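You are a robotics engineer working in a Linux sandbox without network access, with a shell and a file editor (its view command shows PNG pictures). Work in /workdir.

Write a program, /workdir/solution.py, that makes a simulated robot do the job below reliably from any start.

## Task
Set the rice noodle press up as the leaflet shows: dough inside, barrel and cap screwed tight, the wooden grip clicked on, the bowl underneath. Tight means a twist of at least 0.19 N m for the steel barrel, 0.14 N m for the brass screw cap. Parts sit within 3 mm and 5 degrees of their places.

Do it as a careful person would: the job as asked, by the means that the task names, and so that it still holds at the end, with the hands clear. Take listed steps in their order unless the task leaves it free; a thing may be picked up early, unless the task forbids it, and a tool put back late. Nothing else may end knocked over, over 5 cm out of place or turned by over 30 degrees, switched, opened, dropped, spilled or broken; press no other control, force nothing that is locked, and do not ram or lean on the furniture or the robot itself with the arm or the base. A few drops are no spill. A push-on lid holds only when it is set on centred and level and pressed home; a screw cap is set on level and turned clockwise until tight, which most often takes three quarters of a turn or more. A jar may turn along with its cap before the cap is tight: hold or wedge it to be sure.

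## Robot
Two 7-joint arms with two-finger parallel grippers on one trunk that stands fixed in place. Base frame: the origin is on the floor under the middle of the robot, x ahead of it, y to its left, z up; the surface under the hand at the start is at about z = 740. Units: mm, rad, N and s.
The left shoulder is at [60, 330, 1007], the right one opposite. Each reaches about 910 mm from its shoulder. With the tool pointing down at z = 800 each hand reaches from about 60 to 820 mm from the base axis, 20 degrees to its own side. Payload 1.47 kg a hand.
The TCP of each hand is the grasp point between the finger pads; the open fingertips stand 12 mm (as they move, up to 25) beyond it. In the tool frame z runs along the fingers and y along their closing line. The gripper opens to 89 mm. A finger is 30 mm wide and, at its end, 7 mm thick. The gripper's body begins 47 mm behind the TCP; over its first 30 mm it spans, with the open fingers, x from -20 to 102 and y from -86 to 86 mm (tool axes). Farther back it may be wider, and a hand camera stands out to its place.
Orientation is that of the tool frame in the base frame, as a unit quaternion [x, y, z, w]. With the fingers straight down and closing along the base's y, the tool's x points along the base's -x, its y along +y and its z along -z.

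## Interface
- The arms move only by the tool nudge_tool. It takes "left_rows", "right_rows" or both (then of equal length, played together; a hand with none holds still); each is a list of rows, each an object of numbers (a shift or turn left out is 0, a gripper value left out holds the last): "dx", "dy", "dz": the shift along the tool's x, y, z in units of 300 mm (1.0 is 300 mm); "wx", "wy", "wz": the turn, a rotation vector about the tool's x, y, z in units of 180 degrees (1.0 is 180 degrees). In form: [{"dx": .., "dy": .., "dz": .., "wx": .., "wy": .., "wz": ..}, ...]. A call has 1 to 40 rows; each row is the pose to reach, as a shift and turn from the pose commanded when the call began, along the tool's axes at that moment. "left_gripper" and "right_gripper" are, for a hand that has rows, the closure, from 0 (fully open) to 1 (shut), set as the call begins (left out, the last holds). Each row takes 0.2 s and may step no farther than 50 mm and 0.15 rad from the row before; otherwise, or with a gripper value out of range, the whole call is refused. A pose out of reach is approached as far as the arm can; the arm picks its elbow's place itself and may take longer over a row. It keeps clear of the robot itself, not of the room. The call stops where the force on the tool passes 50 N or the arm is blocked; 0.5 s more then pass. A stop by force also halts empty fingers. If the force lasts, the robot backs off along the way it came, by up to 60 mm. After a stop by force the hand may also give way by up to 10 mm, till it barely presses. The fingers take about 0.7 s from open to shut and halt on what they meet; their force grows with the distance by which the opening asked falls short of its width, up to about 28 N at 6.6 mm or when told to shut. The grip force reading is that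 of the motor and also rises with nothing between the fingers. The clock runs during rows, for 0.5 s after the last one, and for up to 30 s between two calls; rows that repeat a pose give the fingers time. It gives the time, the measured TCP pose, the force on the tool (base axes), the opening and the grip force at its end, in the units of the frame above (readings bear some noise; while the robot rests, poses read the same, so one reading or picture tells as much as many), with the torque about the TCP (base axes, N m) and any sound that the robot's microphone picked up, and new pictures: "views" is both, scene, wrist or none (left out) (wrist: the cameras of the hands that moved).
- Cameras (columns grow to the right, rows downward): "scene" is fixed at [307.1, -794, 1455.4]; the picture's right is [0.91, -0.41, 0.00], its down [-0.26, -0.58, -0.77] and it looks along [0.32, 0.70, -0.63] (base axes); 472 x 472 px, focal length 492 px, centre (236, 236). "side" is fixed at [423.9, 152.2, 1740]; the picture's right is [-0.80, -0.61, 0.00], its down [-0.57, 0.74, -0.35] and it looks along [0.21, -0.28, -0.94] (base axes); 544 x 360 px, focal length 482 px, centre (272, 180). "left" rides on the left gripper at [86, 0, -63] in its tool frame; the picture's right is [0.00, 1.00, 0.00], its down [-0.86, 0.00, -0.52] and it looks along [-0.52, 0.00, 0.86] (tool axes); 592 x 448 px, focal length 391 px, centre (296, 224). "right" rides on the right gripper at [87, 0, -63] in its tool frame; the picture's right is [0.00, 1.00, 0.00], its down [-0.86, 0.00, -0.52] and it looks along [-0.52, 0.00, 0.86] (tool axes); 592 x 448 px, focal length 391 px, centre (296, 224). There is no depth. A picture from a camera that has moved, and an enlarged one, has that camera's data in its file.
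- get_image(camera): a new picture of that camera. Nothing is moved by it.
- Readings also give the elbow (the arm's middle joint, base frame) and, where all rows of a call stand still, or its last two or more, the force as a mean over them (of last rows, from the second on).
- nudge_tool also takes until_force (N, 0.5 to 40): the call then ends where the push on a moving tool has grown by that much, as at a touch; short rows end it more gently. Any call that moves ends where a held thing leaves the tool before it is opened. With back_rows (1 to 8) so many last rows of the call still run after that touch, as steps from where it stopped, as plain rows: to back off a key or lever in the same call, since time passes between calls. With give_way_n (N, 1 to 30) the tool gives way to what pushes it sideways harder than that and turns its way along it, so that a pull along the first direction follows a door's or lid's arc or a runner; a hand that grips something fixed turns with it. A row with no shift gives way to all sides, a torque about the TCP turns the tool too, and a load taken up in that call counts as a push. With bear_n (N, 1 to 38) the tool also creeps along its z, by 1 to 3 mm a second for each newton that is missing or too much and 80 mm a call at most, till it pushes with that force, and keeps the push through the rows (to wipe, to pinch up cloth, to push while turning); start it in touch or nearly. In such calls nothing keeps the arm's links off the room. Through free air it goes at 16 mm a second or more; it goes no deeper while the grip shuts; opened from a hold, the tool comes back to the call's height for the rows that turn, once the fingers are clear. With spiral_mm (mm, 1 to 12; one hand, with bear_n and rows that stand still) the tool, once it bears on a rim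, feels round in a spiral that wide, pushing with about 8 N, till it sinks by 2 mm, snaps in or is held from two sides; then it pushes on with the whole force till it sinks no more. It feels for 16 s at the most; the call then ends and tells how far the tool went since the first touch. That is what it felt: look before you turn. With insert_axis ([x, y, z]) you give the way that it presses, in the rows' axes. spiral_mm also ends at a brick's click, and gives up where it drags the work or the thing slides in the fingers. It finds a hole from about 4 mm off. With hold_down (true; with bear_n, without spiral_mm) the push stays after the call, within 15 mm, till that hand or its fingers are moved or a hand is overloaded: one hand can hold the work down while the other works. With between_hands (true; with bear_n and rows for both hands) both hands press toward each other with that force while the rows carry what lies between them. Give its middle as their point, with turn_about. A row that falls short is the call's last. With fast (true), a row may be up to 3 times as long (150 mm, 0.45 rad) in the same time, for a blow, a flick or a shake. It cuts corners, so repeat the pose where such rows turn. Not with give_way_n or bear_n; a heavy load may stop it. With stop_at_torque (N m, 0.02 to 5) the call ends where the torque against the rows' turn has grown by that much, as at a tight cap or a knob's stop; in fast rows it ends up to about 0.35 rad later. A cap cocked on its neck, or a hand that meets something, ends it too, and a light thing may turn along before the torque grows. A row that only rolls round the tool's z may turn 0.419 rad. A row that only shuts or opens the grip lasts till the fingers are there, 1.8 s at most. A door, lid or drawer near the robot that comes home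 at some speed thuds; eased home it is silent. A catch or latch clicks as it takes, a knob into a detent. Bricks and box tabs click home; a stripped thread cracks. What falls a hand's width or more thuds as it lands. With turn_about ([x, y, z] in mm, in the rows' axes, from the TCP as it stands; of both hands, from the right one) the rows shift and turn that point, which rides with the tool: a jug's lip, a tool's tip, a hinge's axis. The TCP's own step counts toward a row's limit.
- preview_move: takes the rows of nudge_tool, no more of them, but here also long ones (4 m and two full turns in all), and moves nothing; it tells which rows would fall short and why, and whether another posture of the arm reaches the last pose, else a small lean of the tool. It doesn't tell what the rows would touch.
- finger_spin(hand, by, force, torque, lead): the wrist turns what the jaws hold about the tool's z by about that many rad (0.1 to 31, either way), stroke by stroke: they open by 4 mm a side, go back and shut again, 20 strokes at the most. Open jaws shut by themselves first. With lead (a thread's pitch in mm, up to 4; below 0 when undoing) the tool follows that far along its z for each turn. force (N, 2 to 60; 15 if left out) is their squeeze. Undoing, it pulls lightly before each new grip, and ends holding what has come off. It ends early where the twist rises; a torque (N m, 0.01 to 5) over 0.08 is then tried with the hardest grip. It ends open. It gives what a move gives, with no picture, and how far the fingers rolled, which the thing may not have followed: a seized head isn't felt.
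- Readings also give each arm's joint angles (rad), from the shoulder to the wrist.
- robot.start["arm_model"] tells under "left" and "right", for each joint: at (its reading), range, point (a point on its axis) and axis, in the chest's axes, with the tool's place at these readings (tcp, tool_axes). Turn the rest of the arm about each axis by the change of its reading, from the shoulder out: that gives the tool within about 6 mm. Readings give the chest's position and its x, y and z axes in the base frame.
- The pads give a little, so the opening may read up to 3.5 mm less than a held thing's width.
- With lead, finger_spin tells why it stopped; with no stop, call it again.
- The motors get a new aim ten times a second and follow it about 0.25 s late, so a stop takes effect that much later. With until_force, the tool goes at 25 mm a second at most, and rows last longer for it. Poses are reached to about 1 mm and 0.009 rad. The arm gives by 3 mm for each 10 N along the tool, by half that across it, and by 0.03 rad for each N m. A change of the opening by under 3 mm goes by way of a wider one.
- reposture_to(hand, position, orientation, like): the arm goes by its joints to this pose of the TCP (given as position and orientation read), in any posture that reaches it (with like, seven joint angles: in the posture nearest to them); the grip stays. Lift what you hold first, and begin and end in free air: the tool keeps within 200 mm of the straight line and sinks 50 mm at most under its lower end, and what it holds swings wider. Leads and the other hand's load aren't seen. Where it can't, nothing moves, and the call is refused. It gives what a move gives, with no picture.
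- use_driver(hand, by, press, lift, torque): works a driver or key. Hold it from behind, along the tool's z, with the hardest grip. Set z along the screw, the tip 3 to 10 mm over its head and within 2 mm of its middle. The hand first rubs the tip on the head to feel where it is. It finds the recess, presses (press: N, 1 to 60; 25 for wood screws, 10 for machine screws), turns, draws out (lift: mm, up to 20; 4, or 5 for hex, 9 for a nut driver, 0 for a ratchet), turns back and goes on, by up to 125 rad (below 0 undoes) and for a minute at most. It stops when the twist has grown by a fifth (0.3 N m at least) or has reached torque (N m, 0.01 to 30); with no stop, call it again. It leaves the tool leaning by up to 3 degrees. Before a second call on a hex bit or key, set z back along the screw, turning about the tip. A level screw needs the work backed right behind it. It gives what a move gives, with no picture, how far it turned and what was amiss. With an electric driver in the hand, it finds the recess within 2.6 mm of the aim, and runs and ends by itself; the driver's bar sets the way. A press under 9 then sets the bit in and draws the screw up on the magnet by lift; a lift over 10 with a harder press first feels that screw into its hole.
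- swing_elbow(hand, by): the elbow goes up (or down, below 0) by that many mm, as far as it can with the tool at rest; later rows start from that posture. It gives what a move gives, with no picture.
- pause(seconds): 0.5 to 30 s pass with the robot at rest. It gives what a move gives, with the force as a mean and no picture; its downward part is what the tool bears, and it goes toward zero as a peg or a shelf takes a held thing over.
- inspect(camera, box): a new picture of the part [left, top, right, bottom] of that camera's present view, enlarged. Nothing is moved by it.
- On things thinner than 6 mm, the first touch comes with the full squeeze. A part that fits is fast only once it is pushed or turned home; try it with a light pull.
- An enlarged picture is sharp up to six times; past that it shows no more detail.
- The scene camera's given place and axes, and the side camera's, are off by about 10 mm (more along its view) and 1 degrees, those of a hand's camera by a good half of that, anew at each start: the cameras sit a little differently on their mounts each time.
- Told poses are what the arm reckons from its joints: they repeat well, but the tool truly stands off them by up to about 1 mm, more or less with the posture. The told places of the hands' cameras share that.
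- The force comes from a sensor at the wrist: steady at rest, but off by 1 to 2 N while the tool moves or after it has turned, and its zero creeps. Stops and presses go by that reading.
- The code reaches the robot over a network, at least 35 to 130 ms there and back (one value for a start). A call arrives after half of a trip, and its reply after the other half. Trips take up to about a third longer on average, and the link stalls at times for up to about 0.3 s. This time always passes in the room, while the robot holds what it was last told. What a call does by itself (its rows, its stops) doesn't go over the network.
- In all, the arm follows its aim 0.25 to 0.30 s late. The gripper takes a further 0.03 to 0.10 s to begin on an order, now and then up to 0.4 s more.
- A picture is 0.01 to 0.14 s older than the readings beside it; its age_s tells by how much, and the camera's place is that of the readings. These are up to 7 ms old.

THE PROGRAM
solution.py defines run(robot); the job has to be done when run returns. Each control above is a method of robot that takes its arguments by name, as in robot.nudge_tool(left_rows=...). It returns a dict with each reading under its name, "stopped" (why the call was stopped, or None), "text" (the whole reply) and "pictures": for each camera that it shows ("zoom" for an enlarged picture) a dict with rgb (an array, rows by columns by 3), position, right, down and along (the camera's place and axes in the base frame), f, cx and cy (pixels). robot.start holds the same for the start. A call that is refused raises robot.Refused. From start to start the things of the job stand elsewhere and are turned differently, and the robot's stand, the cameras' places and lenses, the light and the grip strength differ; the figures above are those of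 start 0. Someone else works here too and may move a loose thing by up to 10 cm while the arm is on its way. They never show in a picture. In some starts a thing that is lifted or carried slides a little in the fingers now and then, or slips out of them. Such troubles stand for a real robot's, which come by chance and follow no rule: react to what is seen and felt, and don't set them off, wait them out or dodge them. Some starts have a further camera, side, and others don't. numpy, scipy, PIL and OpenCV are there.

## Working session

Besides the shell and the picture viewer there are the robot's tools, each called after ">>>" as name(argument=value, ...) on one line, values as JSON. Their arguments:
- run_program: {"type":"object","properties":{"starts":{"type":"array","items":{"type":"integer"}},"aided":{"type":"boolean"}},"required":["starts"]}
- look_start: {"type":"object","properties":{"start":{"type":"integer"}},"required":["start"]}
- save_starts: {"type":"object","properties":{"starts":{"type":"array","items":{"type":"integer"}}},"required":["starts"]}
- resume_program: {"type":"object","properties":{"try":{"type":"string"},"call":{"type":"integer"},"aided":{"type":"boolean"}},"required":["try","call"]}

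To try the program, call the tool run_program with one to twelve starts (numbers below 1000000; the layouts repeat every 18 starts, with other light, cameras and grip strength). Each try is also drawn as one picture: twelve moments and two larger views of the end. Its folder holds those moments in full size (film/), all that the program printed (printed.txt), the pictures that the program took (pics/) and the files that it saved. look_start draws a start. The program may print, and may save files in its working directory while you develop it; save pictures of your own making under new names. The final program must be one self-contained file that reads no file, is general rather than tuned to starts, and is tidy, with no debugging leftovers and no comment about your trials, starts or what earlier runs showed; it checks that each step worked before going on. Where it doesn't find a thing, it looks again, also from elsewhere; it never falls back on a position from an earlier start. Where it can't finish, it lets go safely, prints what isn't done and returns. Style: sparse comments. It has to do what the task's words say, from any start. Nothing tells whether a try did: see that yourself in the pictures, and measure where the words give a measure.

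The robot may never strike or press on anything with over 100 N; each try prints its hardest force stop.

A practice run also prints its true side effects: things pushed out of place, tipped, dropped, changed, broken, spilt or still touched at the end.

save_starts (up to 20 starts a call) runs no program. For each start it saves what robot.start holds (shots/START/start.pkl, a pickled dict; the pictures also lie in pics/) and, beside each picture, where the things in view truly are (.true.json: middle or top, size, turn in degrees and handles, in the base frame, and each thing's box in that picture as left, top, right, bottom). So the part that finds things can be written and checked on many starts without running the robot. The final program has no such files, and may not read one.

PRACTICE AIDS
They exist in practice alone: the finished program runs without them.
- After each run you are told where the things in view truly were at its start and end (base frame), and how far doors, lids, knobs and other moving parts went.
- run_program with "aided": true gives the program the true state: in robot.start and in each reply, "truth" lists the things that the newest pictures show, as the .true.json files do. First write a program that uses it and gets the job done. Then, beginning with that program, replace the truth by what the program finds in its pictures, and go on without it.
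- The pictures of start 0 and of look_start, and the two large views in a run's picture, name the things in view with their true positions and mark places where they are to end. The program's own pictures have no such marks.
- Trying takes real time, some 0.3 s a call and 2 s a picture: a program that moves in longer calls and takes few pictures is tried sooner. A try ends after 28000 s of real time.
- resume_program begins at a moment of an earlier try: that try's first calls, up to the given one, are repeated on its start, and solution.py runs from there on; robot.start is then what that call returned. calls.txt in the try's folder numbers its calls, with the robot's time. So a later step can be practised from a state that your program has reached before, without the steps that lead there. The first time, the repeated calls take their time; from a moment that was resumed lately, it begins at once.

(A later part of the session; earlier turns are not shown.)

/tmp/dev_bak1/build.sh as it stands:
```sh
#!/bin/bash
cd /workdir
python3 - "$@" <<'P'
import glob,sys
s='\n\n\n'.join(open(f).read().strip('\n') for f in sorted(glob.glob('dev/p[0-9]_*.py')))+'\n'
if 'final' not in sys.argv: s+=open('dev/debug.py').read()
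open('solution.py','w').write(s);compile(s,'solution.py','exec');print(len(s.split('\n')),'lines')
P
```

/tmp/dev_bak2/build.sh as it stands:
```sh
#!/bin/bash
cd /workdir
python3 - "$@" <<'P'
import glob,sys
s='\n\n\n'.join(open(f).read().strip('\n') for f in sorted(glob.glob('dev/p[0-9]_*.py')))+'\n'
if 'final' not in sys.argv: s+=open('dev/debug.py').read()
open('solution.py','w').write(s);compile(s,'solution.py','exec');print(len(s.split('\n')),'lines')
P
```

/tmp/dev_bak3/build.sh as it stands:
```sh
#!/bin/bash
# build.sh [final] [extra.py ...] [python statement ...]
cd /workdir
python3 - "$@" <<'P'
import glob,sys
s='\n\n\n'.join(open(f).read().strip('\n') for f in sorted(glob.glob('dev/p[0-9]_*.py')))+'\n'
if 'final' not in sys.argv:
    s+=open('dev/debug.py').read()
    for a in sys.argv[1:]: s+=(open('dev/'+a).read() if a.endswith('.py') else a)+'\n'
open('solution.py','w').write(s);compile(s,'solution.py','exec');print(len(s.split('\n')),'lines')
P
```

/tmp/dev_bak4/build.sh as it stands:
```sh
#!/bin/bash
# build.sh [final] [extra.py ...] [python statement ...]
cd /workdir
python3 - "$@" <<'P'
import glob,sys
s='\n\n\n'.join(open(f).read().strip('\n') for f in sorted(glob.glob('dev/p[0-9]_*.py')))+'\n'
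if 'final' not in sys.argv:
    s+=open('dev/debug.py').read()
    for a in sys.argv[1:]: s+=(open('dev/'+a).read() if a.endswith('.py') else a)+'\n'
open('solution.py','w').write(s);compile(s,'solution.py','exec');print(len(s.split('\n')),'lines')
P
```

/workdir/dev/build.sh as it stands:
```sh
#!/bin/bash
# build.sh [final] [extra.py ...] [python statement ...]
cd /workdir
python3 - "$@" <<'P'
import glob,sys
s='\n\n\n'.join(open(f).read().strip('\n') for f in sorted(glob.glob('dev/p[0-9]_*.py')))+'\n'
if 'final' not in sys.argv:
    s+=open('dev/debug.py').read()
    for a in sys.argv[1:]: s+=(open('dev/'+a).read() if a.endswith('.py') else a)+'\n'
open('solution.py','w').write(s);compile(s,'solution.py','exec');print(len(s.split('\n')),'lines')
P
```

```bash
cd /workdir; sed -n 1,300p dev/p6_job.py
```

```text
ORDER = ('disc', 'barrel', 'dough', 'plunger', 'cap', 'grip', 'bowl')
LAID_IN = ('disc', 'dough', 'plunger')
TABLE_AREA = (330, -660), (1000, 660)
SURE = 0.5
EASY_POSTURE = [-0.5, -0.8, 0.0, 2.3, 0.0, 1.3, 0.0]


class Job:
    def __init__(self, robot):
        self.robot = robot
        self.arms = [Arm(robot, side) for side in ('left', 'right')]
        self.room = Room()
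        self.things = self.room.things
        self.astray = set()
        self.placed = set()
        self.working = None

    # Moving

    def travel(self, arm, p, R, opening=None, again=True):
        if self.working not in (None, arm):
            self.park(self.working)
        self.working = arm
        route = self.room.route(arm, p, R, max(arm.opening, opening or 0))
        # The fingers move only when they are clear of everything.
        must_rise = opening is not None and abs(opening - arm.opening) > 3 and route[0][0][2] > arm.p[2] + 2
        stopped = must_rise and arm.through(route[:1]) or arm.through(route, width=opening, rest=1)
        if stopped not in (None, FELL_SHORT):
            raise Trouble(f'the {arm.side} arm was stopped on its way')
        if not arm.is_at(*arm.within_reach(p, R)):
            if not again:
                self.room.failed.append((arm, p, R))
                raise Trouble(f'the {arm.side} arm does not reach')
            self.park(arm)
            self.travel(arm, p, R, opening, again=False)

    def park(self, arm):
        """Takes the hand out of the way, and lets the arm back into an easy posture."""
        p, R = np.array([340, 480.0 * arm.sign, 1060]), attitude(0.45 * arm.sign, 0.2)
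        if arm.through(self.room.route(arm, p, R, arm.opening), rest=1) not in (None, FELL_SHORT):
            self.working = arm
            raise Trouble(f'the {arm.side} arm was stopped on its way back')
        if arm.twisted():
            with contextlib.suppress(self.robot.Refused):
                arm.note(self.robot.reposture_to(hand=arm.side, position=p.tolist(), like=EASY_POSTURE,
                                                 orientation=Rotation.from_matrix(R).as_quat().tolist()))
            arm.p, arm.R = arm.measured()
        if self.working is arm and not arm.hold:
            self.working = None

    def near_arm(self, point):
        return min(self.arms, key=lambda arm: norm(point - arm.shoulder) - 10 * (arm is self.working))

    def press_arm(self):
        return self.near_arm(np.r_[self.room.stand[:2], TABLE])

    def look_down(self, arm, point, distance, roll=0.0, lean=CAMERA_PITCH):
        """A picture of the point from about that lean and roll of the tool."""
        blocks, options = self.room.blocks(), []
        for extra, more, farther in itertools.product(np.arange(-6, 10) / 10, (0, 0.5, -0.5, 1, -1), (0, 60, 120)):
            R = attitude(arm.azimuth(point), lean + extra, roll + more)
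            p = arm.aim(point, distance + farther, R)
            cost = arm.effort(p, R) + 2 * abs(extra) + 3 * abs(more) + farther / 30
            if cost < math.inf and self.room.clearance(self.room.body(arm, p, R, OPEN, OPEN), blocks) > 20:
                options.append((cost, len(options), p, R))
        if not options:
            raise Trouble(f'the {arm.side} camera cannot get a view')
        self.travel(arm, *min(options)[2:], OPEN)
        return arm.look()

    def look_round(self, name, point):
        """Four pictures of the point from different sides that are open to it."""
        arm, blocks, others, options = self.near_arm(point), self.room.blocks(), self.room.blocks([name]), []
        for yaw, lean, roll in itertools.product((-0.6, 0, 0.6), np.arange(-3, 12, 2) / 10.1, np.arange(-4, 5) / 2):
            R = attitude(arm.azimuth(point) + yaw, lean, roll)
            along = R @ CAMERA_AXES[:, 2]
            for distance in (270, 330, 390) if along[2] < -0.62 else ():
                p = arm.aim(point, distance, R)
                effort = arm.effort(p, R)
                if effort < math.inf and self.room.clearance(self.room.body(arm, p, R, OPEN, OPEN), blocks) > 20:
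                    seen = self.room.open_to(point - distance * along, point + 22 * heading(YAWS[::3]), others)
                    options.append((effort / 2 + distance / 50 + abs(yaw) - 10 * seen, yaw - roll, along, p, R))
                    break
        if not options:
            raise Trouble(f'the {arm.side} camera cannot get a view')
        chosen, views = [], []
        for _ in range(4):
            chosen.append(min(options, key=lambda o: o[0] + sum(8 * max(0.75 - angle(o[2], c[2]), 0) for c in chosen)))
        for *_, p, R in sorted(chosen, key=lambda c: c[1]):
            self.travel(arm, p, R, OPEN)
            views.append(arm.look())
        return views

    # Finding

    def sweep(self, spots):
        views, R = [], attitude(0, CAMERA_PITCH)
        for arm in self.arms:
            for x, y in spots:
                self.travel(arm, arm.aim(np.array([x, y * arm.sign, TABLE]), 480, R), R, OPEN)
                views.append(arm.look())
        return views

    def survey(self):
        for arm in self.arms:
            self.park(arm)
        views = self.sweep([(660, 340), (660, 110)])
        for arm in self.arms:
            middles = [v.logs[100:260, 100:500].reshape(-1, 3) for v in views if v.arm is arm]
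            arm.table_colour = np.median(np.concatenate(middles), 0)
        spots = lattice(np.arange(400, 900, 5), np.arange(-500, 500, 5))
        place, score = find_stand(views, spots)
        if score < 1.5:
            views += self.sweep([(520, 220), (740, 220)])
            place, score = find_stand(views, spots)
        if score < 1.3:
            raise Trouble('the stand is not in sight')
        self.room.stand, self.room.leaflet = place, find_leaflet(views)
        collar = np.r_[place[:2], COLLAR_TOP]
        for arm in self.arms[::-1]:
            close = [self.look_down(arm, collar, 220, roll, lean=0) for roll in (-1.7, -0.6, 0.6, 1.7)]
            arm.stand, support = fit_stand(close + [v for v in views if v.arm is arm], place, (24, 12, 6, 3, 1.5), True)
            if support < 40:
                raise Trouble(f'the {arm.side} camera could not measure the stand')
        self.room.stand, self.room.leaflet = self.press_arm().stand, find_leaflet(views)
        for name in ('plate', 'bowl', 'cap', 'disc', 'grip', 'barrel', 'plunger', 'dough'):
            for thing in self.upright(views, name, *TABLE_AREA):
                self.things[name] = thing
            if name not in self.things or self.things[name].score < SURE or name == 'dough':
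                self.astray.add(name)

    def upright(self, views, name, low, high):
        """The best match, if there is any, for the part standing on the table within those bounds."""
        spots = [s for s in sightings(views, name, low, high)
                 if name == 'bowl' or self.room.beside(s, [name, 'plate'])[0].min() > 4]
        return sorted((fit(views, Thing(name, s, UP), sliding(10), 4) for s in spots), key=lambda t: -t.score)[:1]

    def leads(self, name):
        """Places to look for a part: where it was last, then wherever a sweep of the table suggests."""
        if name in self.things:
            last = self.things[name].middle
            yield np.r_[last[:2], min(last[2], TABLE + 45)]
            if last[2] > BRIDGE_TOP + 45:
                yield last
        views = self.sweep([(540, 340), (740, 340), (740, 90), (540, 90)])
        yield from (t.middle for t in self.upright(views, name, *TABLE_AREA) if t.score > SURE)
        yield from patches(views, name, *TABLE_AREA, functools.partial(self.room.outlines, name))[:4]

    def examine(self, name, spot):
        """The best match for the part in pictures of the spot from four sides; notes what else has moved."""
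        views, bounds = self.look_round(name, spot), (spot - 150, spot + 150)
        found = self.upright(views, name, *bounds)
        for other in self.things.values():
            showing = [v for v in views if other.name not in self.placed and other.shown_by(v)]
            if other.name == name:
                found.append(fit(views, other, sliding(10)))
            elif len(showing) > 2 and fit(showing, other, sliding(4), 3).score < 0.5 * other.score:
                self.astray.add(other.name)
        spots = patches(views, name, *bounds, functools.partial(self.room.outlines, name))
        found += [t for s in spots[:3] for t in rough_poses(views, name, s)]
        found = sorted(filter(self.room.bears, found), key=lambda t: -t.merit)[:5]
        found = [refined(views, t) for t in found]
        return max(filter(self.room.bears, found), key=lambda t: t.merit, default=None)

    def search(self, name):
        """Finds a part afresh, however it lies; returns whether it did."""
        self.astray.discard(name)
        if self.fell_into_place(name):
            self.note_placed(name)
            return True
        for spot in self.leads(name):
            with contextlib.suppress(Trouble):
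                found = self.examine(name, spot)
                if found and found.merit > 12 and norm(found.middle - spot) > (100 if found.merit > 45 else 50):
                    found = self.examine(name, found.middle)
                if found and found.merit > 20 and found.score > (0.35 if found.merit > 32 else 0.75):
                    self.things[name] = self.room.lowered(found, 4)
                    return True
        self.things.pop(name, None)
        return False

    def verify(self, view, thing, reach, least):
        """The thing where the picture shows it, which has to be near where it is thought to be."""
        if not thing.shown_by(view):
            return thing
        seen = fit([view], thing, sliding(reach) if thing.standing else shifts(*view.pose()[1].T[:2] * reach))
        if seen.score < (least if thing.standing else least / 2) or norm(seen.foot - thing.foot) > 0.75 * reach:
            self.astray.add(thing.name)
            raise Trouble(f'the {thing.name} is not where it was')
        return seen

    # Handling

    def pick(self, plan):
        arm, hold, thing = plan.arm, plan.hold, plan.start
        if arm.twisted():
            self.park(arm)
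        p, R = hold.pose(thing, plan.start_yaw)
        self.room.failed.append((arm, p, R))
        out, up = self.room.way_out(thing, R), rise(p, R, thing.top + 30)
        side = out * (abs(out @ R[:, 1]) < 6)
        self.travel(arm, p + side + up, R, hold.opening)
        seen = self.verify(arm.look(thing.middle, thing.shape.radius + 50), thing, 10, SURE)
        p = p + seen.foot - thing.foot
        arm.line(p + side + up, R)
        try:
            for stop in (p + side, p) if side.any() else (p,):
                if arm.feel(stop + 4 * unit(up), R, force=6, step=5):
                    raise Trouble(f'something is in the way to the {thing.name}')
            arm.settle(p, R)
            if thing.name != 'bowl':
                seen = self.verify(arm.look(), seen, 6, 0.3)
            if abs(arm.grip(0) - hold.width) > 5:
                raise Trouble(f'the fingers missed the {thing.name}')
        except Trouble:
            self.astray.add(thing.name)
            arm.grip(hold.opening)
            back = unit(side) * ((p + side - arm.p) @ unit(side))
            arm.through([(arm.p + back, R), (p + side + up, R)], step=12)
            raise
        self.room.failed.pop()
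        arm.hold = hold.as_seen(seen, *arm.measured())
        arm.origin = p + out, R
        if out.any() and arm.feel(p + out + 2 * UP, R, force=10, step=5):
            arm.origin = arm.p, R
            raise Trouble(f'the {thing.name} is caught under the bridge')

    def let_go(self, arm):
        if arm.empty:
            raise Trouble(f'the {arm.hold.name} has left the fingers')
        thing = self.things[arm.hold.name] = arm.carried()
        arm.grip(arm.hold.opening)
        arm.hold = None
        return thing

    def set_down(self, arm, p, R):
        """Sets down what the hand holds, which rests when the tool is at that pose."""
        self.travel(arm, p + 20 * UP, R)
        arm.feel(p - 6 * UP, R, force=3)
        thing = self.let_go(arm)
        arm.line(arm.p + rise(arm.p, R, thing.top + 30), step=15)
        if thing.lean > 0.15:
            self.astray.add(thing.name)
        else:
            thing = self.room.lowered(replace(thing, axis=UP))
            self.things[thing.name] = self.verify(arm.look(), thing, 12, SURE)

    def move(self, plan):
        self.pick(plan)
        self.set_down(plan.arm, *plan.arm.hold.pose(plan.goal, plan.goal_yaw))

    def drag(self, arm, shift):
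        """Presses the shut fingers lightly on what is just below them, and slides it."""
        above = arm.p
        if arm.feel(above - 14 * UP):
            arm.line(arm.p - 1.5 * UP)
            arm.line(arm.p + shift, step=min(norm(shift) / 4, 6), rest=1)
        arm.line(above + shift, step=4)

    def shove(self, thing, stroke):
        """Slides a thing that no hand can grip into the open."""
        arm, R = stroke.arm, stroke.R
        self.room.failed.append((arm, stroke.start, R))
        self.astray.add(thing.name)
        self.travel(arm, stroke.entry + 50 * UP, R, 0)
        if any(arm.feel(p, R, force=8, step=5) for p in (stroke.entry, stroke.start)):
            arm.line(stroke.entry + 3 * UP, R, step=10)
        elif stroke.drags:
            self.drag(arm, stroke.end - stroke.start)
            arm.line(stroke.exit, R, step=10)
        else:
            blocked = arm.feel(stroke.end, R, force=10, step=4)
            arm.through([(p, R) for p in ([stroke.start, stroke.entry] if blocked else [stroke.exit])], step=10)
        self.things[thing.name] = replace(thing, foot=thing.foot + stroke.end - stroke.start)

    def onward(self, thing):
        """The plan that takes a standing part to the press, or the bowl to the lane before it; or None."""
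        name = thing.name
        if name == 'bowl':
            lane = Thing(name, from_stand(self.room.stand, np.array([-130, 0, TABLE])), UP)
            return self.room.plan(self.arms, thing, [lane])
        if not thing.standing:
            return None
        goal = self.above_press(name, self.press_arm())
        return self.room.plan(self.arms, thing, [goal], FINE_TILTS, ORDER[:ORDER.index(name)], FITTINGS[name].entry)

    def staging(self, thing, shun=None):
        """The plan that stands the part where it can be taken onward, or else lays or shifts it to that end."""
        name, plan = thing.name, functools.partial(self.room.plan, self.arms)
        goals = (resting(name, spot, UP) for spot in self.room.free_spots(thing, self.arms, shun))
        goals = list(itertools.islice(filter(self.onward, goals), 5))
        direct = plan(thing, goals)
        if direct or name == 'bowl':
            return direct
        lean = FITTINGS[name].lying
        halfway = [plan(resting(name, goal.foot, heading(a) * math.sin(lean) + UP * math.cos(lean)), [goal])
                   for goal in goals[:2] for a in np.arange(8) * math.pi / 4]
        laid = plan(thing, [later.start for later in sorted(filter(None, halfway), key=lambda later: later.cost)])
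        elsewhere = [resting(name, goal.foot, thing.axis) for goal in goals if norm(goal.foot - thing.middle) > 90]
        return laid or plan(thing, elsewhere)
```

```bash
cd /workdir; sed -n 301,600p dev/p6_job.py; cat dev/debug.py dev/sum.py dev/moves.py
```

```text
    def clearing(self, thing, within, tried):
        """The plan that takes away a neighbour of the part, those on the robot's side first."""
        approach = thing.middle - 30 * heading(self.near_arm(thing.middle).azimuth(thing.middle))
        others = [t for name, t in self.things.items() if name in ORDER and name not in self.placed | tried]
        for other in sorted(others, key=lambda t: norm(t.middle - approach)):
            if norm(other.middle - approach) < within:
                tried.add(other.name)
                plan = self.staging(other, thing.middle)
                if plan:
                    return plan
        return None

    def ready(self, name):
        """The onward plan of a part, after whatever moves it takes to make one possible."""
        tried = {name}
        for _ in range(10):
            self.restore()
            if name not in self.things and not self.search(name):
                raise Trouble(f'the {name} is not in sight')
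            if name in self.placed:
                return None
            thing = self.things[name]
            plan = self.onward(thing)
            if plan:
                return plan
            plan = self.staging(thing) or self.clearing(thing, 110, tried)
            stroke = None if plan else self.room.stroke(self.arms, thing)
            if stroke:
                self.shove(thing, stroke)
                continue
            plan = plan or self.clearing(thing, 260, tried)
            if not plan:
                break
            self.move(plan)
        self.astray.add(name)
        raise Trouble(f'no hand can get at the {name}')

    def free_hand(self):
        """Puts back what a hand still holds, or notes that it has fallen."""
        arm = self.working
        if arm and arm.hold:
            arm.grip(0)
            if arm.empty:
                self.things[arm.hold.name] = self.room.lowered(arm.carried())
                self.astray.add(arm.hold.name)
                arm.hold = None
                arm.line(arm.p + 40 * UP, step=15)
            else:
                self.set_down(arm, *arm.origin)

    def restore(self):
        """Gets the hands free and the parts' places known again after a mishap."""
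        self.free_hand()
        for name in (ORDER + ('plate',)) * 2:
            if name in self.astray:
                self.search(name)

    # The press

    def above_press(self, name, arm):
        return Thing(name, np.r_[arm.stand[:2], FITTINGS[name].entry + 16], UP)

    def note_placed(self, name):
        self.things[name] = Thing(name, np.r_[self.room.stand[:2], FITTINGS[name].seat], UP)
        self.placed.add(name)
        self.astray.discard(name)

    def fell_into_place(self, name):
        due = name in LAID_IN and self.placed == set(ORDER[:ORDER.index(name)])
        far = name in self.things and norm(self.things[name].middle[:2] - self.room.stand[:2]) > 60
        return due and not far and self.seated(name)

    def regauge(self, arm):
        """Sees whether the part has slid down in the fingers; returns the height of its underside."""
        thing = arm.carried()
        if abs(arm.opening - arm.hold.width) > 5:
            raise Trouble(f'the {thing.name} has slipped')
        seen = fit([arm.look()], thing, shifts(10 * UP), stiffness=0.04)
        if seen.score > 0.3 and seen.foot[2] < thing.foot[2] - 2:
            arm.hold = arm.hold.as_seen(seen, *arm.measured())
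        return arm.carried().foot[2]

    def insert(self, arm, yaw):
        name = arm.hold.name
        fitting, goal = FITTINGS[name], self.above_press(name, arm)
        self.travel(arm, *arm.hold.pose(goal, yaw))
        for _ in range(3):
            self.regauge(arm)
            p, R = arm.hold.pose(goal, yaw)
            arm.settle(p, R)
            arm.sounds.clear()
            lowest_tip = (p + fingertip(fitting.width) * R[:, 2])[2] - 12 * abs(R[2, 0])
            drop = min(goal.foot[2] - fitting.seat + 3, lowest_tip - fitting.rim - 1)
            home = max(fitting.seat, goal.foot[2] - drop) + 2.5
            arm.feel(p - drop * UP, R)
            if arm.carried().foot[2] > home and name != 'grip':
                # A chamfer has shown the hand the way.
                arm.feel(np.r_[arm.measured()[0][:2], p[2] - drop], R, force=6)
            if arm.carried().foot[2] > home and self.regauge(arm) > home:
                arm.play([(arm.p, arm.R)] * 2, bear_n=9, spiral_mm=4, insert_axis=(-UP @ arm.R).tolist())
            if name == 'grip' and self.click(arm) or self.regauge(arm) < home:
                self.let_go(arm)
                self.note_placed(name)
                return
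            arm.line(p, R, step=8)
        raise Trouble(f'the {name} does not go on')

    def click(self, arm):
        """Presses the grip home; returns whether its catch was heard."""
        for force in (8, 16, 24):
            arm.feel(arm.p - force * 0.4 * UP, force=force, step=1)
            if any(word in sound for sound in arm.sounds for word in ('snap', 'click')):
                return True
        return False

    def screw(self, name):
        """Turns a part tight; takes it off its thread again if it does not run down as it should."""
        arm, fitting = self.press_arm(), FITTINGS[name]
        thing = Thing(name, np.r_[arm.stand[:2], fitting.seat], UP)
        hold = next(holds(name, [0.0]))
        p, R = hold.pose(thing, arm.split(arm.R, 0)[3])
        if norm(arm.p - p) > 30:
            p, R = hold.pose(thing, arm.azimuth(thing.foot))
            self.travel(arm, p + rise(p, R, max(fitting.entry, thing.top) + 20), R, hold.opening)
            if arm.feel(p + 3 * UP, R, force=6, step=5):
                raise Trouble(f'something is in the way to the {name}')
        arm.settle(p, R)
        reply = arm.spin(by=18, torque=fitting.twist, lead=PITCH)
        tight = 'torque asked for' in str(reply['stopped']) and abs(reply['fingers rolled']) > 9
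        if not tight:
            arm.spin(by=-20, lead=-PITCH)
        arm.grip(hold.opening)
        self.things[name] = replace(thing, foot=thing.foot - THREAD * tight * UP)
        return tight

    def look_into_barrel(self, arm):
        return self.look_down(arm, np.r_[arm.stand[:2], DOUGH_SHOULDER], 165)

    def seated(self, name):
        """Whether the part is seen, or felt, at its place in the press."""
        arm = self.press_arm()
        thing = Thing(name, np.r_[arm.stand[:2], FITTINGS[name].seat], UP)
        if name == 'dough':
            view = self.look_into_barrel(arm)
            floor = view.project(thing.foot + 10 * heading(YAWS))
            return view.sample(view.skins, floor)[:, BRASS].mean() < 0.3
        if name == 'plunger':
            p = thing.at(thing.shape.height + fingertip(0))
            self.travel(arm, p + 45 * UP, attitude(arm.azimuth(p)), 0)
            return arm.feel(p - 8 * UP) and abs(arm.measured()[0][2] - p[2]) < 4
        views = [self.look_down(arm, thing.at(thing.shape.height), 170, roll, 0.3) for roll in (0.8, -0.8)]
        seen = fit(views, thing, shifts(8 * UP))
        return abs(seen.foot[2] - thing.foot[2]) < 3 and seen.score > 0.4

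    def centre_dough(self):
        """The dough drops the last of its way and may land off the middle; the fingertips slide it back."""
        arm = self.press_arm()
        dough = Thing('dough', np.r_[arm.stand[:2], FITTINGS['dough'].seat], UP)
        for _ in range(4):
            offset = dough_offset(self.look_into_barrel(arm), self.things['barrel'])
            if norm(offset) < 1.3:
                break
            p, R = dough.at(dough.shape.height + fingertip(0)) + 0.4 * offset, attitude(arm.azimuth(dough.foot))
            self.travel(arm, p + 55 * UP, R, 0)
            arm.settle(p + 45 * UP, R)
            if not arm.feel(p + 6 * UP, R, step=4):
                self.drag(arm, -0.9 * offset - 0.3 * unit(offset))
            arm.line(p + 55 * UP, R, step=12)

    def fit_part(self, name):
        if name not in self.placed:
            plan = self.ready(name)
            if plan:
                self.pick(plan)
                self.insert(plan.arm, plan.goal_yaw)
        if FITTINGS[name].twist and not self.screw(name) or name in LAID_IN and not self.seated(name):
            self.placed.remove(name)
            self.astray.add(name)
            raise Trouble(f'the {name} is not seated')
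        if name == 'dough':
            self.centre_dough()

    def in_lane(self, bowl):
        """Whether a straight push can take the bowl under the outlet."""
        x, y = self.room.from_press(bowl.foot)
        return bowl.standing and abs(y) < 12 and -170 < x < -3 * abs(y)

    def place_bowl(self, name):
        self.restore()
        if name not in self.things or not self.in_lane(self.things[name]):
            self.move(self.ready(name))
        self.slide_bowl()

    def slide_bowl(self):
        """Pushes the bowl under the bridge between two fingertips, in ever shorter strokes."""
        arm = self.press_arm()
        target, R = np.r_[arm.stand[:2], TABLE], attitude(arm.stand[2], 0.8)
        ahead = heading(arm.stand[2])

        def pushing(centre):
            return centre - 39 * ahead + 32 * UP - fingertip(56) * R[:, 2] - 15 * R[:, 0]

        bowl = self.things['bowl']
        back = pushing(bowl.foot - max(30, 110 + (bowl.foot - target) @ ahead) * ahead)
        self.travel(arm, back + 60 * UP, R, 56)
        self.verify(arm.look(), bowl, 10, 0.3)
        self.astray.add('bowl')
        if arm.feel(back, force=6, step=5):
            raise Trouble('something is in the way to the bowl')
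        lag = 0 * ahead
        try:
            for short in (60, 12, 3, 0, 0):
                aim = target - short * ahead
                if (aim - bowl.foot) @ ahead < 0 < short:
                    continue
                if arm.feel(pushing(aim + lag - 4 * ahead), force=12, step=5):
                    raise Trouble('the bowl does not slide')
                arm.settle(pushing(aim + lag), R)
                arm.line(pushing(aim - 30 * ahead), step=10)
                view = arm.look()
                bowl = fit([view], replace(bowl, foot=aim), sliding(10))
                # The bridge's edge in the same picture shows how far the camera is off.
                drift = np.clip(fit_stand([view], arm.stand, (4, 2), False)[0] - arm.stand, -2, 2) * [1, 1, 0]
                bowl = self.things['bowl'] = replace(bowl, foot=bowl.foot - drift if bowl.score > 0.4 else aim)
                if norm(bowl.foot - target) < 1.2:
                    break
                if short < 60:
                    lag = lag + np.clip(aim - bowl.foot, -3, 3)
        finally:
            arm.line(back, step=15)
        if bowl.score > 0.4:
            self.astray.discard('bowl')
        if bowl.score <= 0.4 or norm(bowl.foot - target) > 2:
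            raise Trouble('the bowl is not seen under the outlet')

    def persist(self, step, *arguments):
        """Runs a step till it works, or till the same thing has gone wrong too often."""
        mishaps = collections.Counter()
        while True:
            try:
                return step(*arguments)
            except (Trouble, self.robot.Refused) as trouble:
                mishaps[str(trouble)] += 1
                if mishaps[str(trouble)] > 3 or sum(mishaps.values()) > 10:
                    raise Trouble(trouble) from trouble

    def withdraw(self):
        """Leaves both hands empty and clear of the work."""
        with contextlib.suppress(Trouble):
            self.persist(self.free_hand)
        arm = self.working
        if arm and arm.hold:
            arm.feel(arm.p - UP * (arm.carried().bottom - TABLE + 5), force=3, step=5)
            arm.grip(arm.hold.opening)
            arm.hold = None
        if arm:
            self.park(arm)


def run(robot):
    job = Job(robot)
    left = list(ORDER)
    try:
        job.persist(job.survey)
        for name in ORDER[2:-1]:
            # What the growing press would put out of reach is fetched beforehand.
            with contextlib.suppress(Trouble):
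                job.persist(job.ready, name)
        for name in ORDER:
            job.persist(job.place_bowl if name == 'bowl' else job.fit_part, name)
            left.remove(name)
    except Trouble as trouble:
        print(f'Not done: {", ".join(left)} ({trouble}).')
    with contextlib.suppress(Trouble):
        job.persist(job.withdraw)


# ---- development only ----
import pickle, time as _time, traceback as _tb
_LOG=open('log.txt','w'); _REC=dict(views=[],fits=[],calls=[]); _ST=dict(n=0,t=0,truth={},depth=0)
np.set_printoptions(suppress=True,linewidth=170,precision=2)
def _log(*a): print('%4d %6.1f'%(_ST['n'],_ST['t']),'  '*_ST['depth'],*a,file=_LOG,flush=True)
def _short(n): return {'bowl':'bowl','dough':'dough'}.get(n.split()[-1],n.split()[-1])
class _Robot:
    def __init__(s,r):
        s.r=r;s.start=dict(r.start);s.Refused=r.Refused;s.seen(r.start);s.start['pictures']=dict(s.start.get('pictures') or {})
        for h in('left','right'):
            if h not in s.start['pictures']: s.start['pictures'][h]=r.get_image(camera=h)['pictures'][h];_REC['skip']=_REC.get('skip',0)+1
    def seen(s,rep):
        for t in rep.get('truth') or []:
            k=_short(t['name']);_ST['truth'][k]=dict(t,n=_ST['n'])
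    def __getattr__(s,name):
        f=getattr(s.r,name)
        def call(**k):
            try: rep=f(**k)
            except s.Refused as e: _log('REFUSED',name,e);raise
            _ST['n']+=1;_ST['t']=rep.get('t',_ST['t']);s.seen(rep)
            _REC['calls'].append((_ST['n'],name,{a:b for a,b in k.items() if 'rows' not in a},rep.get('text','')))
            if name=='finger_spin': _log('spin',[l for l in rep['text'].split('\n') if any(w in l for w in('stop','rolled','strokes','heard'))])
            elif name=='reposture_to': _log('reposture',rep[k['hand']+'_joint angles'],rep.get('stopped'))
            elif 'spiral_mm' in k: _log('spiral',[l for l in rep['text'].split('\n') if not l.startswith(('left_','right_','chest','t:','truth')) and 'allow' not in l])
            elif name=='nudge_tool' and (rep.get('stopped') or rep.get('heard')):
                h='left' if 'left_rows' in k else 'right'
                _log('stop:',(rep.get('stopped') or '').replace('the force on the tool changed by as much as was asked','touch').split(';')[0].replace('stopped in ',''),rep.get('heard') or '',rep[h+'_position'],rep[h+'_ft_force'],rep[h+'_opening'])
            return rep
        return call
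_vinit=View.__init__
def _vi(s,pic,arm):
    _vinit(s,pic,arm);s.id=len(_REC['views'])
    _REC['views'].append(dict(n=_ST['n'],side=arm.side,pic={k:v for k,v in pic.items() if k!='rgb'},tool=s.tool,opening=s.opening,q=arm.read('joint angles'),
        truth={k:t for k,t in _ST['truth'].items() if t['n']==_ST['n']},obj=arm))
View.__init__=_vi
_fit=fit
def fit(views,thing,twists,*a,**k):
    out=_fit(views,thing,twists,*a,**k);who=_tb.extract_stack(limit=3);who=who[-2].name if who[-2].name[0]!='<' else who[-3].name
    if who in('rough_poses','refined'): return out
    t=_REC['views'][views[-1].id]['truth'].get(thing.name)
    _REC['fits'].append(dict(who=who,views=[v.id for v in views],name=thing.name,start=(thing.foot,thing.axis),twists=np.array(twists),a=a,k=k,out=(out.foot,out.axis,out.score),truth=t,n=_ST['n']))
    if who not in('upright','examine'):
        _log('fit',who,thing.name,'s=%.2f m=%.0f'%(out.score,out.merit),'foot',out.foot.round(1),'d',(out.foot-thing.foot).round(1),'da %.3f lean %.1f'%(angle(out.axis,thing.axis),out.lean*57.3),
             ('| err %s prior %s tilt %s'%((out.middle-t['centre']).round(1),(thing.middle-t['centre']).round(1),t['tilt'])) if t else '')
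    return out
def _fmt(x):
    if isinstance(x,Arm): return x.side[0].upper()
    if isinstance(x,Plan): return 'plan(%s %s yaw %.1f cost %.1f -> %s)'%(_fmt(x.arm),_fmt(x.hold),x.start_yaw,x.cost,_fmt(x.goal))
    if isinstance(x,Stroke): return 'stroke(%s lean %.2f %s->%s drag %s w%.0f)'%(_fmt(x.arm),angle(-UP,x.R[:,2]),x.start.round(),x.end.round(),x.drags,x.worth)
    if isinstance(x,Hold): return 'hold(%s %.2f o%.0f)'%(x.name,math.atan2(x.R[2,0],-x.R[2,2]),x.opening)
    if isinstance(x,Thing): return '%s%s^%.0f s%.2f m%.0f'%(x.name,x.foot.round(1),x.lean*57.3,x.score,x.merit)
    if isinstance(x,(list,tuple)): return '['+','.join(_fmt(y) for y in x[:4])+']'
    if isinstance(x,np.ndarray): return str(x.round(1)) if x.ndim==1 else 'R'
    if isinstance(x,float): return '%.2f'%x
    if isinstance(x,(View,dict)): return '.'
    return str(x)
def _wrap(name):
    f=getattr(Job,name)
    def g(s,*a,**k):
        _log('>',name,*map(_fmt,a));_ST['depth']+=1
        try: r=f(s,*a,**k)
        except Exception as e: _ST['depth']-=1;_log('!',name,e);raise
        _ST['depth']-=1
        if r is not None and name!='ready':
            t=_ST['truth'].get(a[0]) if name=='examine' else None
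            _log('<',name,_fmt(r),('| err %s tilt %s age %d'%((r.middle-t['centre']).round(1),t['tilt'],_ST['n']-t['n'])) if t else '')
        if name=='survey':
            _log(*[_fmt(t) for t in s.things.values()])
            for x in s.arms: _log(x.side,x.stand,x.mount)
        return r
    setattr(Job,name,g)
for _n in [n for n in vars(Job) if n[0]!='_' and callable(getattr(Job,n)) and n not in('travel','near_arm','press_arm','above_press','look_down','persist','sweep','regauge','upright','leads','verify','restore','free_hand','park','note_placed','fell_into_place','let_go','move','onward','in_lane','look_round','look_into_barrel')]: _wrap(_n)
_JOB=[];_ji=Job.__init__
def _jinit(s,r): _ji(s,r);_JOB.append(s)
Job.__init__=_jinit
_run=run
def run(robot):
    try: _run(_Robot(robot))
    except Exception: _log(_tb.format_exc());print(_tb.format_exc()[-400:])
    for r in _REC['views']:
        a=r.pop('obj');r.update(mount=a.mount,table=a.table_colour,stand=a.stand)
    pickle.dump(_REC,open('rec.pkl','wb'));print('t',round(_ST['t']),'calls',_ST['n'])
_do=dough_offset
def dough_offset(v,b):
    o=_do(v,b);t=_ST['truth'].get('dough');_log('dough offset',o[:2],'true',t and t['centre'][:2],'eye',(v.eye-b.foot).round());return o
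import sys,glob,re
# usage: sum.py run  -> the unusual lines of each log
for d in sorted(glob.glob('/workdir/runs/%s_*'%sys.argv[1]),key=lambda p:int(p.split('start')[1])):
    print('==',d.split('/')[-1],open(d+'/printed.txt').read().strip()[-300:])
    for l in open(d+'/log.txt'):
        if re.search(r'  ! |REFUSED|spiral|INJECT|< staging|< examine|False|heard|thud|pop|Traceback|Error|left the tool',l): print(re.sub(r'\s+',' ',l)[:int(sys.argv[2]) if len(sys.argv)>2 else 150])
# moves.py GLOB: things that moved while they were not the one being handled
import sys,glob,pickle,re,numpy as np
for path in sorted(glob.glob('/workdir/runs/'+sys.argv[1])):
    rec=pickle.load(open(path+'/rec.pkl','rb'));last={};log=open(path+'/log.txt').read().split('\n')
    picks=[(int(l.split()[0]),re.search(r'hold\((\w+)|shove (\w+)|(slide_bowl)',l)) for l in log if '> pick' in l or '> shove' in l or '> slide_bowl' in l]
    picks=[(n,m[1] or m[2] or 'bowl') for n,m in picks]
    for v in rec['views']:
        for k,t in v['truth'].items():
            if 'centre' not in t: continue
            c=np.array(t['centre'],float)
            if k in last and np.linalg.norm(c-last[k][1])>2.5 and last[k][1][2]<800 and v['n']>10:
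                cur=[p for n,p in picks if n<=last[k][0]][-1:]+[p for n,p in picks if last[k][0]<n<=v['n']]
                if k not in cur[:1] and (k not in cur or np.linalg.norm(c-last[k][1])<45): print(path.split('/')[-1],k,'calls',last[k][0],v['n'],last[k][1],'->',c,'handling',cur)
            last[k]=v['n'],c
```

```bash
cd /workdir; dev/build.sh; rm -rf /tmp/dev_bak5; cp -r dev /tmp/dev_bak5; python3 -m pyflakes solution.py 2>&1 | head; df -h /workdir | tail -1; du -sh runs
```

```text
1823 lines
python3.13: No module named pyflakes
/dev/vda        252G  4.1G   78G   5% /
2.6G	runs
```

>>> run_program(starts=[38,31,32,33,34,35], aided=true)

```text
start 38: the program ran to its end; ended at 574 s after 226 calls; force stops 0; side effects: none; picture: runs/031_start38/film.png
truly, at the start (base frame, mm): brass noodle disc middle [461.0, 244.0, 748.0], turned 25.0 degrees; roll of rice dough middle [642.0, 142.0, 758.0], turned -178.0 degrees; press plunger middle [524.0, -118.0, 782.0], turned -159.0 degrees; blue-rimmed rice bowl middle [624.0, -447.0, 763.0], turned -151.0 degrees; steel barrel middle [691.0, 334.0, 787.0], turned 164.0 degrees; brass screw cap middle [596.0, -263.0, 750.0], turned -106.0 degrees; wooden palm grip middle [917.0, -286.0, 759.0], turned -123.0 degrees
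truly, at the end (base frame, mm): brass noodle disc middle [651.0, 1.0, 833.0], turned 4.0 degrees; roll of rice dough middle [651.0, 1.0, 863.0], turned -123.0 degrees; press plunger middle [651.0, 1.0, 928.0], turned -149.0 degrees; blue-rimmed rice bowl middle [649.0, 1.0, 763.0], turned -128.0 degrees; steel barrel middle [650.0, 0.0, 873.0], turned 124.0 degrees; brass screw cap middle [650.0, 0.0, 919.0], turned -75.0 degrees; wooden palm grip middle [651.0, 1.0, 978.0], turned -103.0 degrees
t 574 calls 226

start 31: the program ran to its end; ended at 599 s after 258 calls; force stops 0; side effects: none; picture: runs/031_start31/film.png
truly, at the start (base frame, mm): brass noodle disc middle [724.0, 359.0, 748.0], turned -168.0 degrees; roll of rice dough middle [793.0, 59.0, 762.0], turned 42.0 degrees; press plunger middle [616.0, 145.0, 782.0], turned 61.0 degrees; blue-rimmed rice bowl middle [676.0, -372.0, 763.0], turned 90.0 degrees; steel barrel middle [599.0, 350.0, 787.0], turned 129.0 degrees; brass screw cap middle [516.0, -13.0, 750.0], turned -87.0 degrees; wooden palm grip middle [651.0, -234.0, 759.0], turned 179.0 degrees; blue dough plate middle [730.0, 210.0, 742.0], turned -90.0 degrees
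truly, at the end (base frame, mm): brass noodle disc middle [650.0, 0.0, 833.0], turned 161.0 degrees; roll of rice dough middle [650.0, -1.0, 863.0], turned 1.0 degrees; press plunger middle [651.0, -1.0, 928.0], turned 41.0 degrees; blue-rimmed rice bowl middle [650.0, -1.0, 763.0], turned 98.0 degrees; steel barrel middle [650.0, 0.0, 873.0], turned 99.0 degrees; brass screw cap middle [650.0, 0.0, 919.0], turned -98.0 degrees; wooden palm grip middle [651.0, 0.0, 978.0], turned -150.0 degrees
t 599 calls 258

start 32: the program ran to its end; ended at 462 s after 189 calls; force stops 0; side effects: none; picture: runs/031_start32/film.png
truly, at the start (base frame, mm): brass noodle disc middle [602.0, 168.0, 748.0], turned -140.0 degrees; roll of rice dough middle [471.0, 272.0, 762.0], turned -133.0 degrees; press plunger middle [503.0, 70.0, 782.0], turned -81.0 degrees; blue-rimmed rice bowl middle [532.0, -267.0, 763.0], turned -140.0 degrees; steel barrel middle [755.0, 26.0, 787.0], turned -116.0 degrees; brass screw cap middle [514.0, -31.0, 750.0], turned -68.0 degrees; wooden palm grip middle [714.0, -195.0, 759.0], turned 151.0 degrees
truly, at the end (base frame, mm): brass noodle disc middle [649.0, 1.0, 833.0], turned -153.0 degrees; roll of rice dough middle [651.0, 1.0, 863.0], turned -153.0 degrees; press plunger middle [650.0, 0.0, 928.0], turned -81.0 degrees; blue-rimmed rice bowl middle [650.0, 1.0, 763.0], turned -140.0 degrees; steel barrel middle [650.0, 0.0, 873.0], turned -136.0 degrees; brass screw cap middle [650.0, 0.0, 919.0], turned -79.0 degrees; wooden palm grip middle [650.0, 0.0, 978.0], turned -179.0 degrees
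t 462 calls 189

start 33: the program ran to its end; ended at 734 s after 304 calls; force stops 0; side effects: none; picture: runs/031_start33/film.png
truly, at the start (base frame, mm): brass noodle disc middle [607.0, 299.0, 748.0], turned -79.0 degrees; roll of rice dough middle [603.0, 191.0, 766.0], turned 56.0 degrees; press plunger middle [763.0, -122.0, 782.0], turned -2.0 degrees; blue-rimmed rice bowl middle [662.0, -362.0, 763.0], turned 47.0 degrees; steel barrel middle [495.0, 218.0, 787.0], turned -20.0 degrees; brass screw cap middle [740.0, 17.0, 750.0], turned 87.0 degrees; wooden palm grip middle [522.0, 59.0, 759.0], turned 138.0 degrees
truly, at the end (base frame, mm): brass noodle disc middle [649.0, 1.0, 833.0], turned -109.0 degrees; roll of rice dough middle [649.0, -1.0, 863.0], turned 32.0 degrees; press plunger middle [649.0, -1.0, 928.0], turned 18.0 degrees; blue-rimmed rice bowl middle [650.0, 1.0, 763.0], turned 57.0 degrees; steel barrel middle [650.0, 0.0, 873.0], turned -84.0 degrees; brass screw cap middle [650.0, 0.0, 919.0], turned 49.0 degrees; wooden palm grip middle [649.0, -1.0, 978.0], turned 138.0 degrees
t 734 calls 304

start 34: the program ran to its end; ended at 562 s after 224 calls; force stops 3, the hardest at 50 N; side effects: none; picture: runs/031_start34/film.png
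truly, at the start (base frame, mm): brass noodle disc middle [596.0, 183.0, 748.0], turned 1.0 degrees; roll of rice dough middle [495.0, 301.0, 762.0], turned 168.0 degrees; press plunger middle [746.0, 55.0, 782.0], turned -158.0 degrees; blue-rimmed rice bowl middle [783.0, -119.0, 763.0], turned 0.0 degrees; steel barrel middle [528.0, 72.0, 787.0], turned 11.0 degrees; brass screw cap middle [567.0, -265.0, 750.0], turned 88.0 degrees; wooden palm grip middle [511.0, -97.0, 759.0], turned -168.0 degrees
truly, at the end (base frame, mm): brass noodle disc middle [650.0, 0.0, 833.0], turned -10.0 degrees; roll of rice dough middle [651.0, 2.0, 863.0], turned 136.0 degrees; press plunger middle [650.0, 0.0, 928.0], turned -159.0 degrees; blue-rimmed rice bowl middle [783.0, -119.0, 763.0], turned 0.0 degrees; steel barrel middle [650.0, 0.0, 873.0], turned 22.0 degrees; brass screw cap middle [650.0, 0.0, 925.0], turned 82.0 degrees; wooden palm grip middle [511.0, -97.0, 759.0], turned -168.0 degrees
Not done: cap, grip, bowl (the right arm was stopped on its way).
t 562 calls 224

start 35: the program ran to its end; ended at 534 s after 218 calls; force stops 0; side effects: none; picture: runs/031_start35/film.png
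truly, at the start (base frame, mm): brass noodle disc middle [764.0, 51.0, 748.0], turned 170.0 degrees; roll of rice dough middle [619.0, 247.0, 762.0], turned 117.0 degrees; press plunger middle [439.0, -216.0, 782.0], turned 42.0 degrees; blue-rimmed rice bowl middle [732.0, -356.0, 763.0], turned -153.0 degrees; steel barrel middle [494.0, 135.0, 787.0], turned -148.0 degrees; brass screw cap middle [727.0, -186.0, 750.0], turned -157.0 degrees; wooden palm grip middle [610.0, 146.0, 759.0], turned -15.0 degrees; blue dough plate middle [730.0, 210.0, 742.0], turned -90.0 degrees
truly, at the end (base frame, mm): brass noodle disc middle [650.0, 1.0, 833.0], turned 152.0 degrees; roll of rice dough middle [651.0, 0.0, 863.0], turned 75.0 degrees; press plunger middle [651.0, 0.0, 928.0], turned 2.0 degrees; blue-rimmed rice bowl middle [650.0, 0.0, 763.0], turned -141.0 degrees; steel barrel middle [650.0, 0.0, 873.0], turned -148.0 degrees; brass screw cap middle [650.0, 0.0, 919.0], turned -130.0 degrees; wooden palm grip middle [651.0, 1.0, 978.0], turned 5.0 degrees
t 534 calls 218
```

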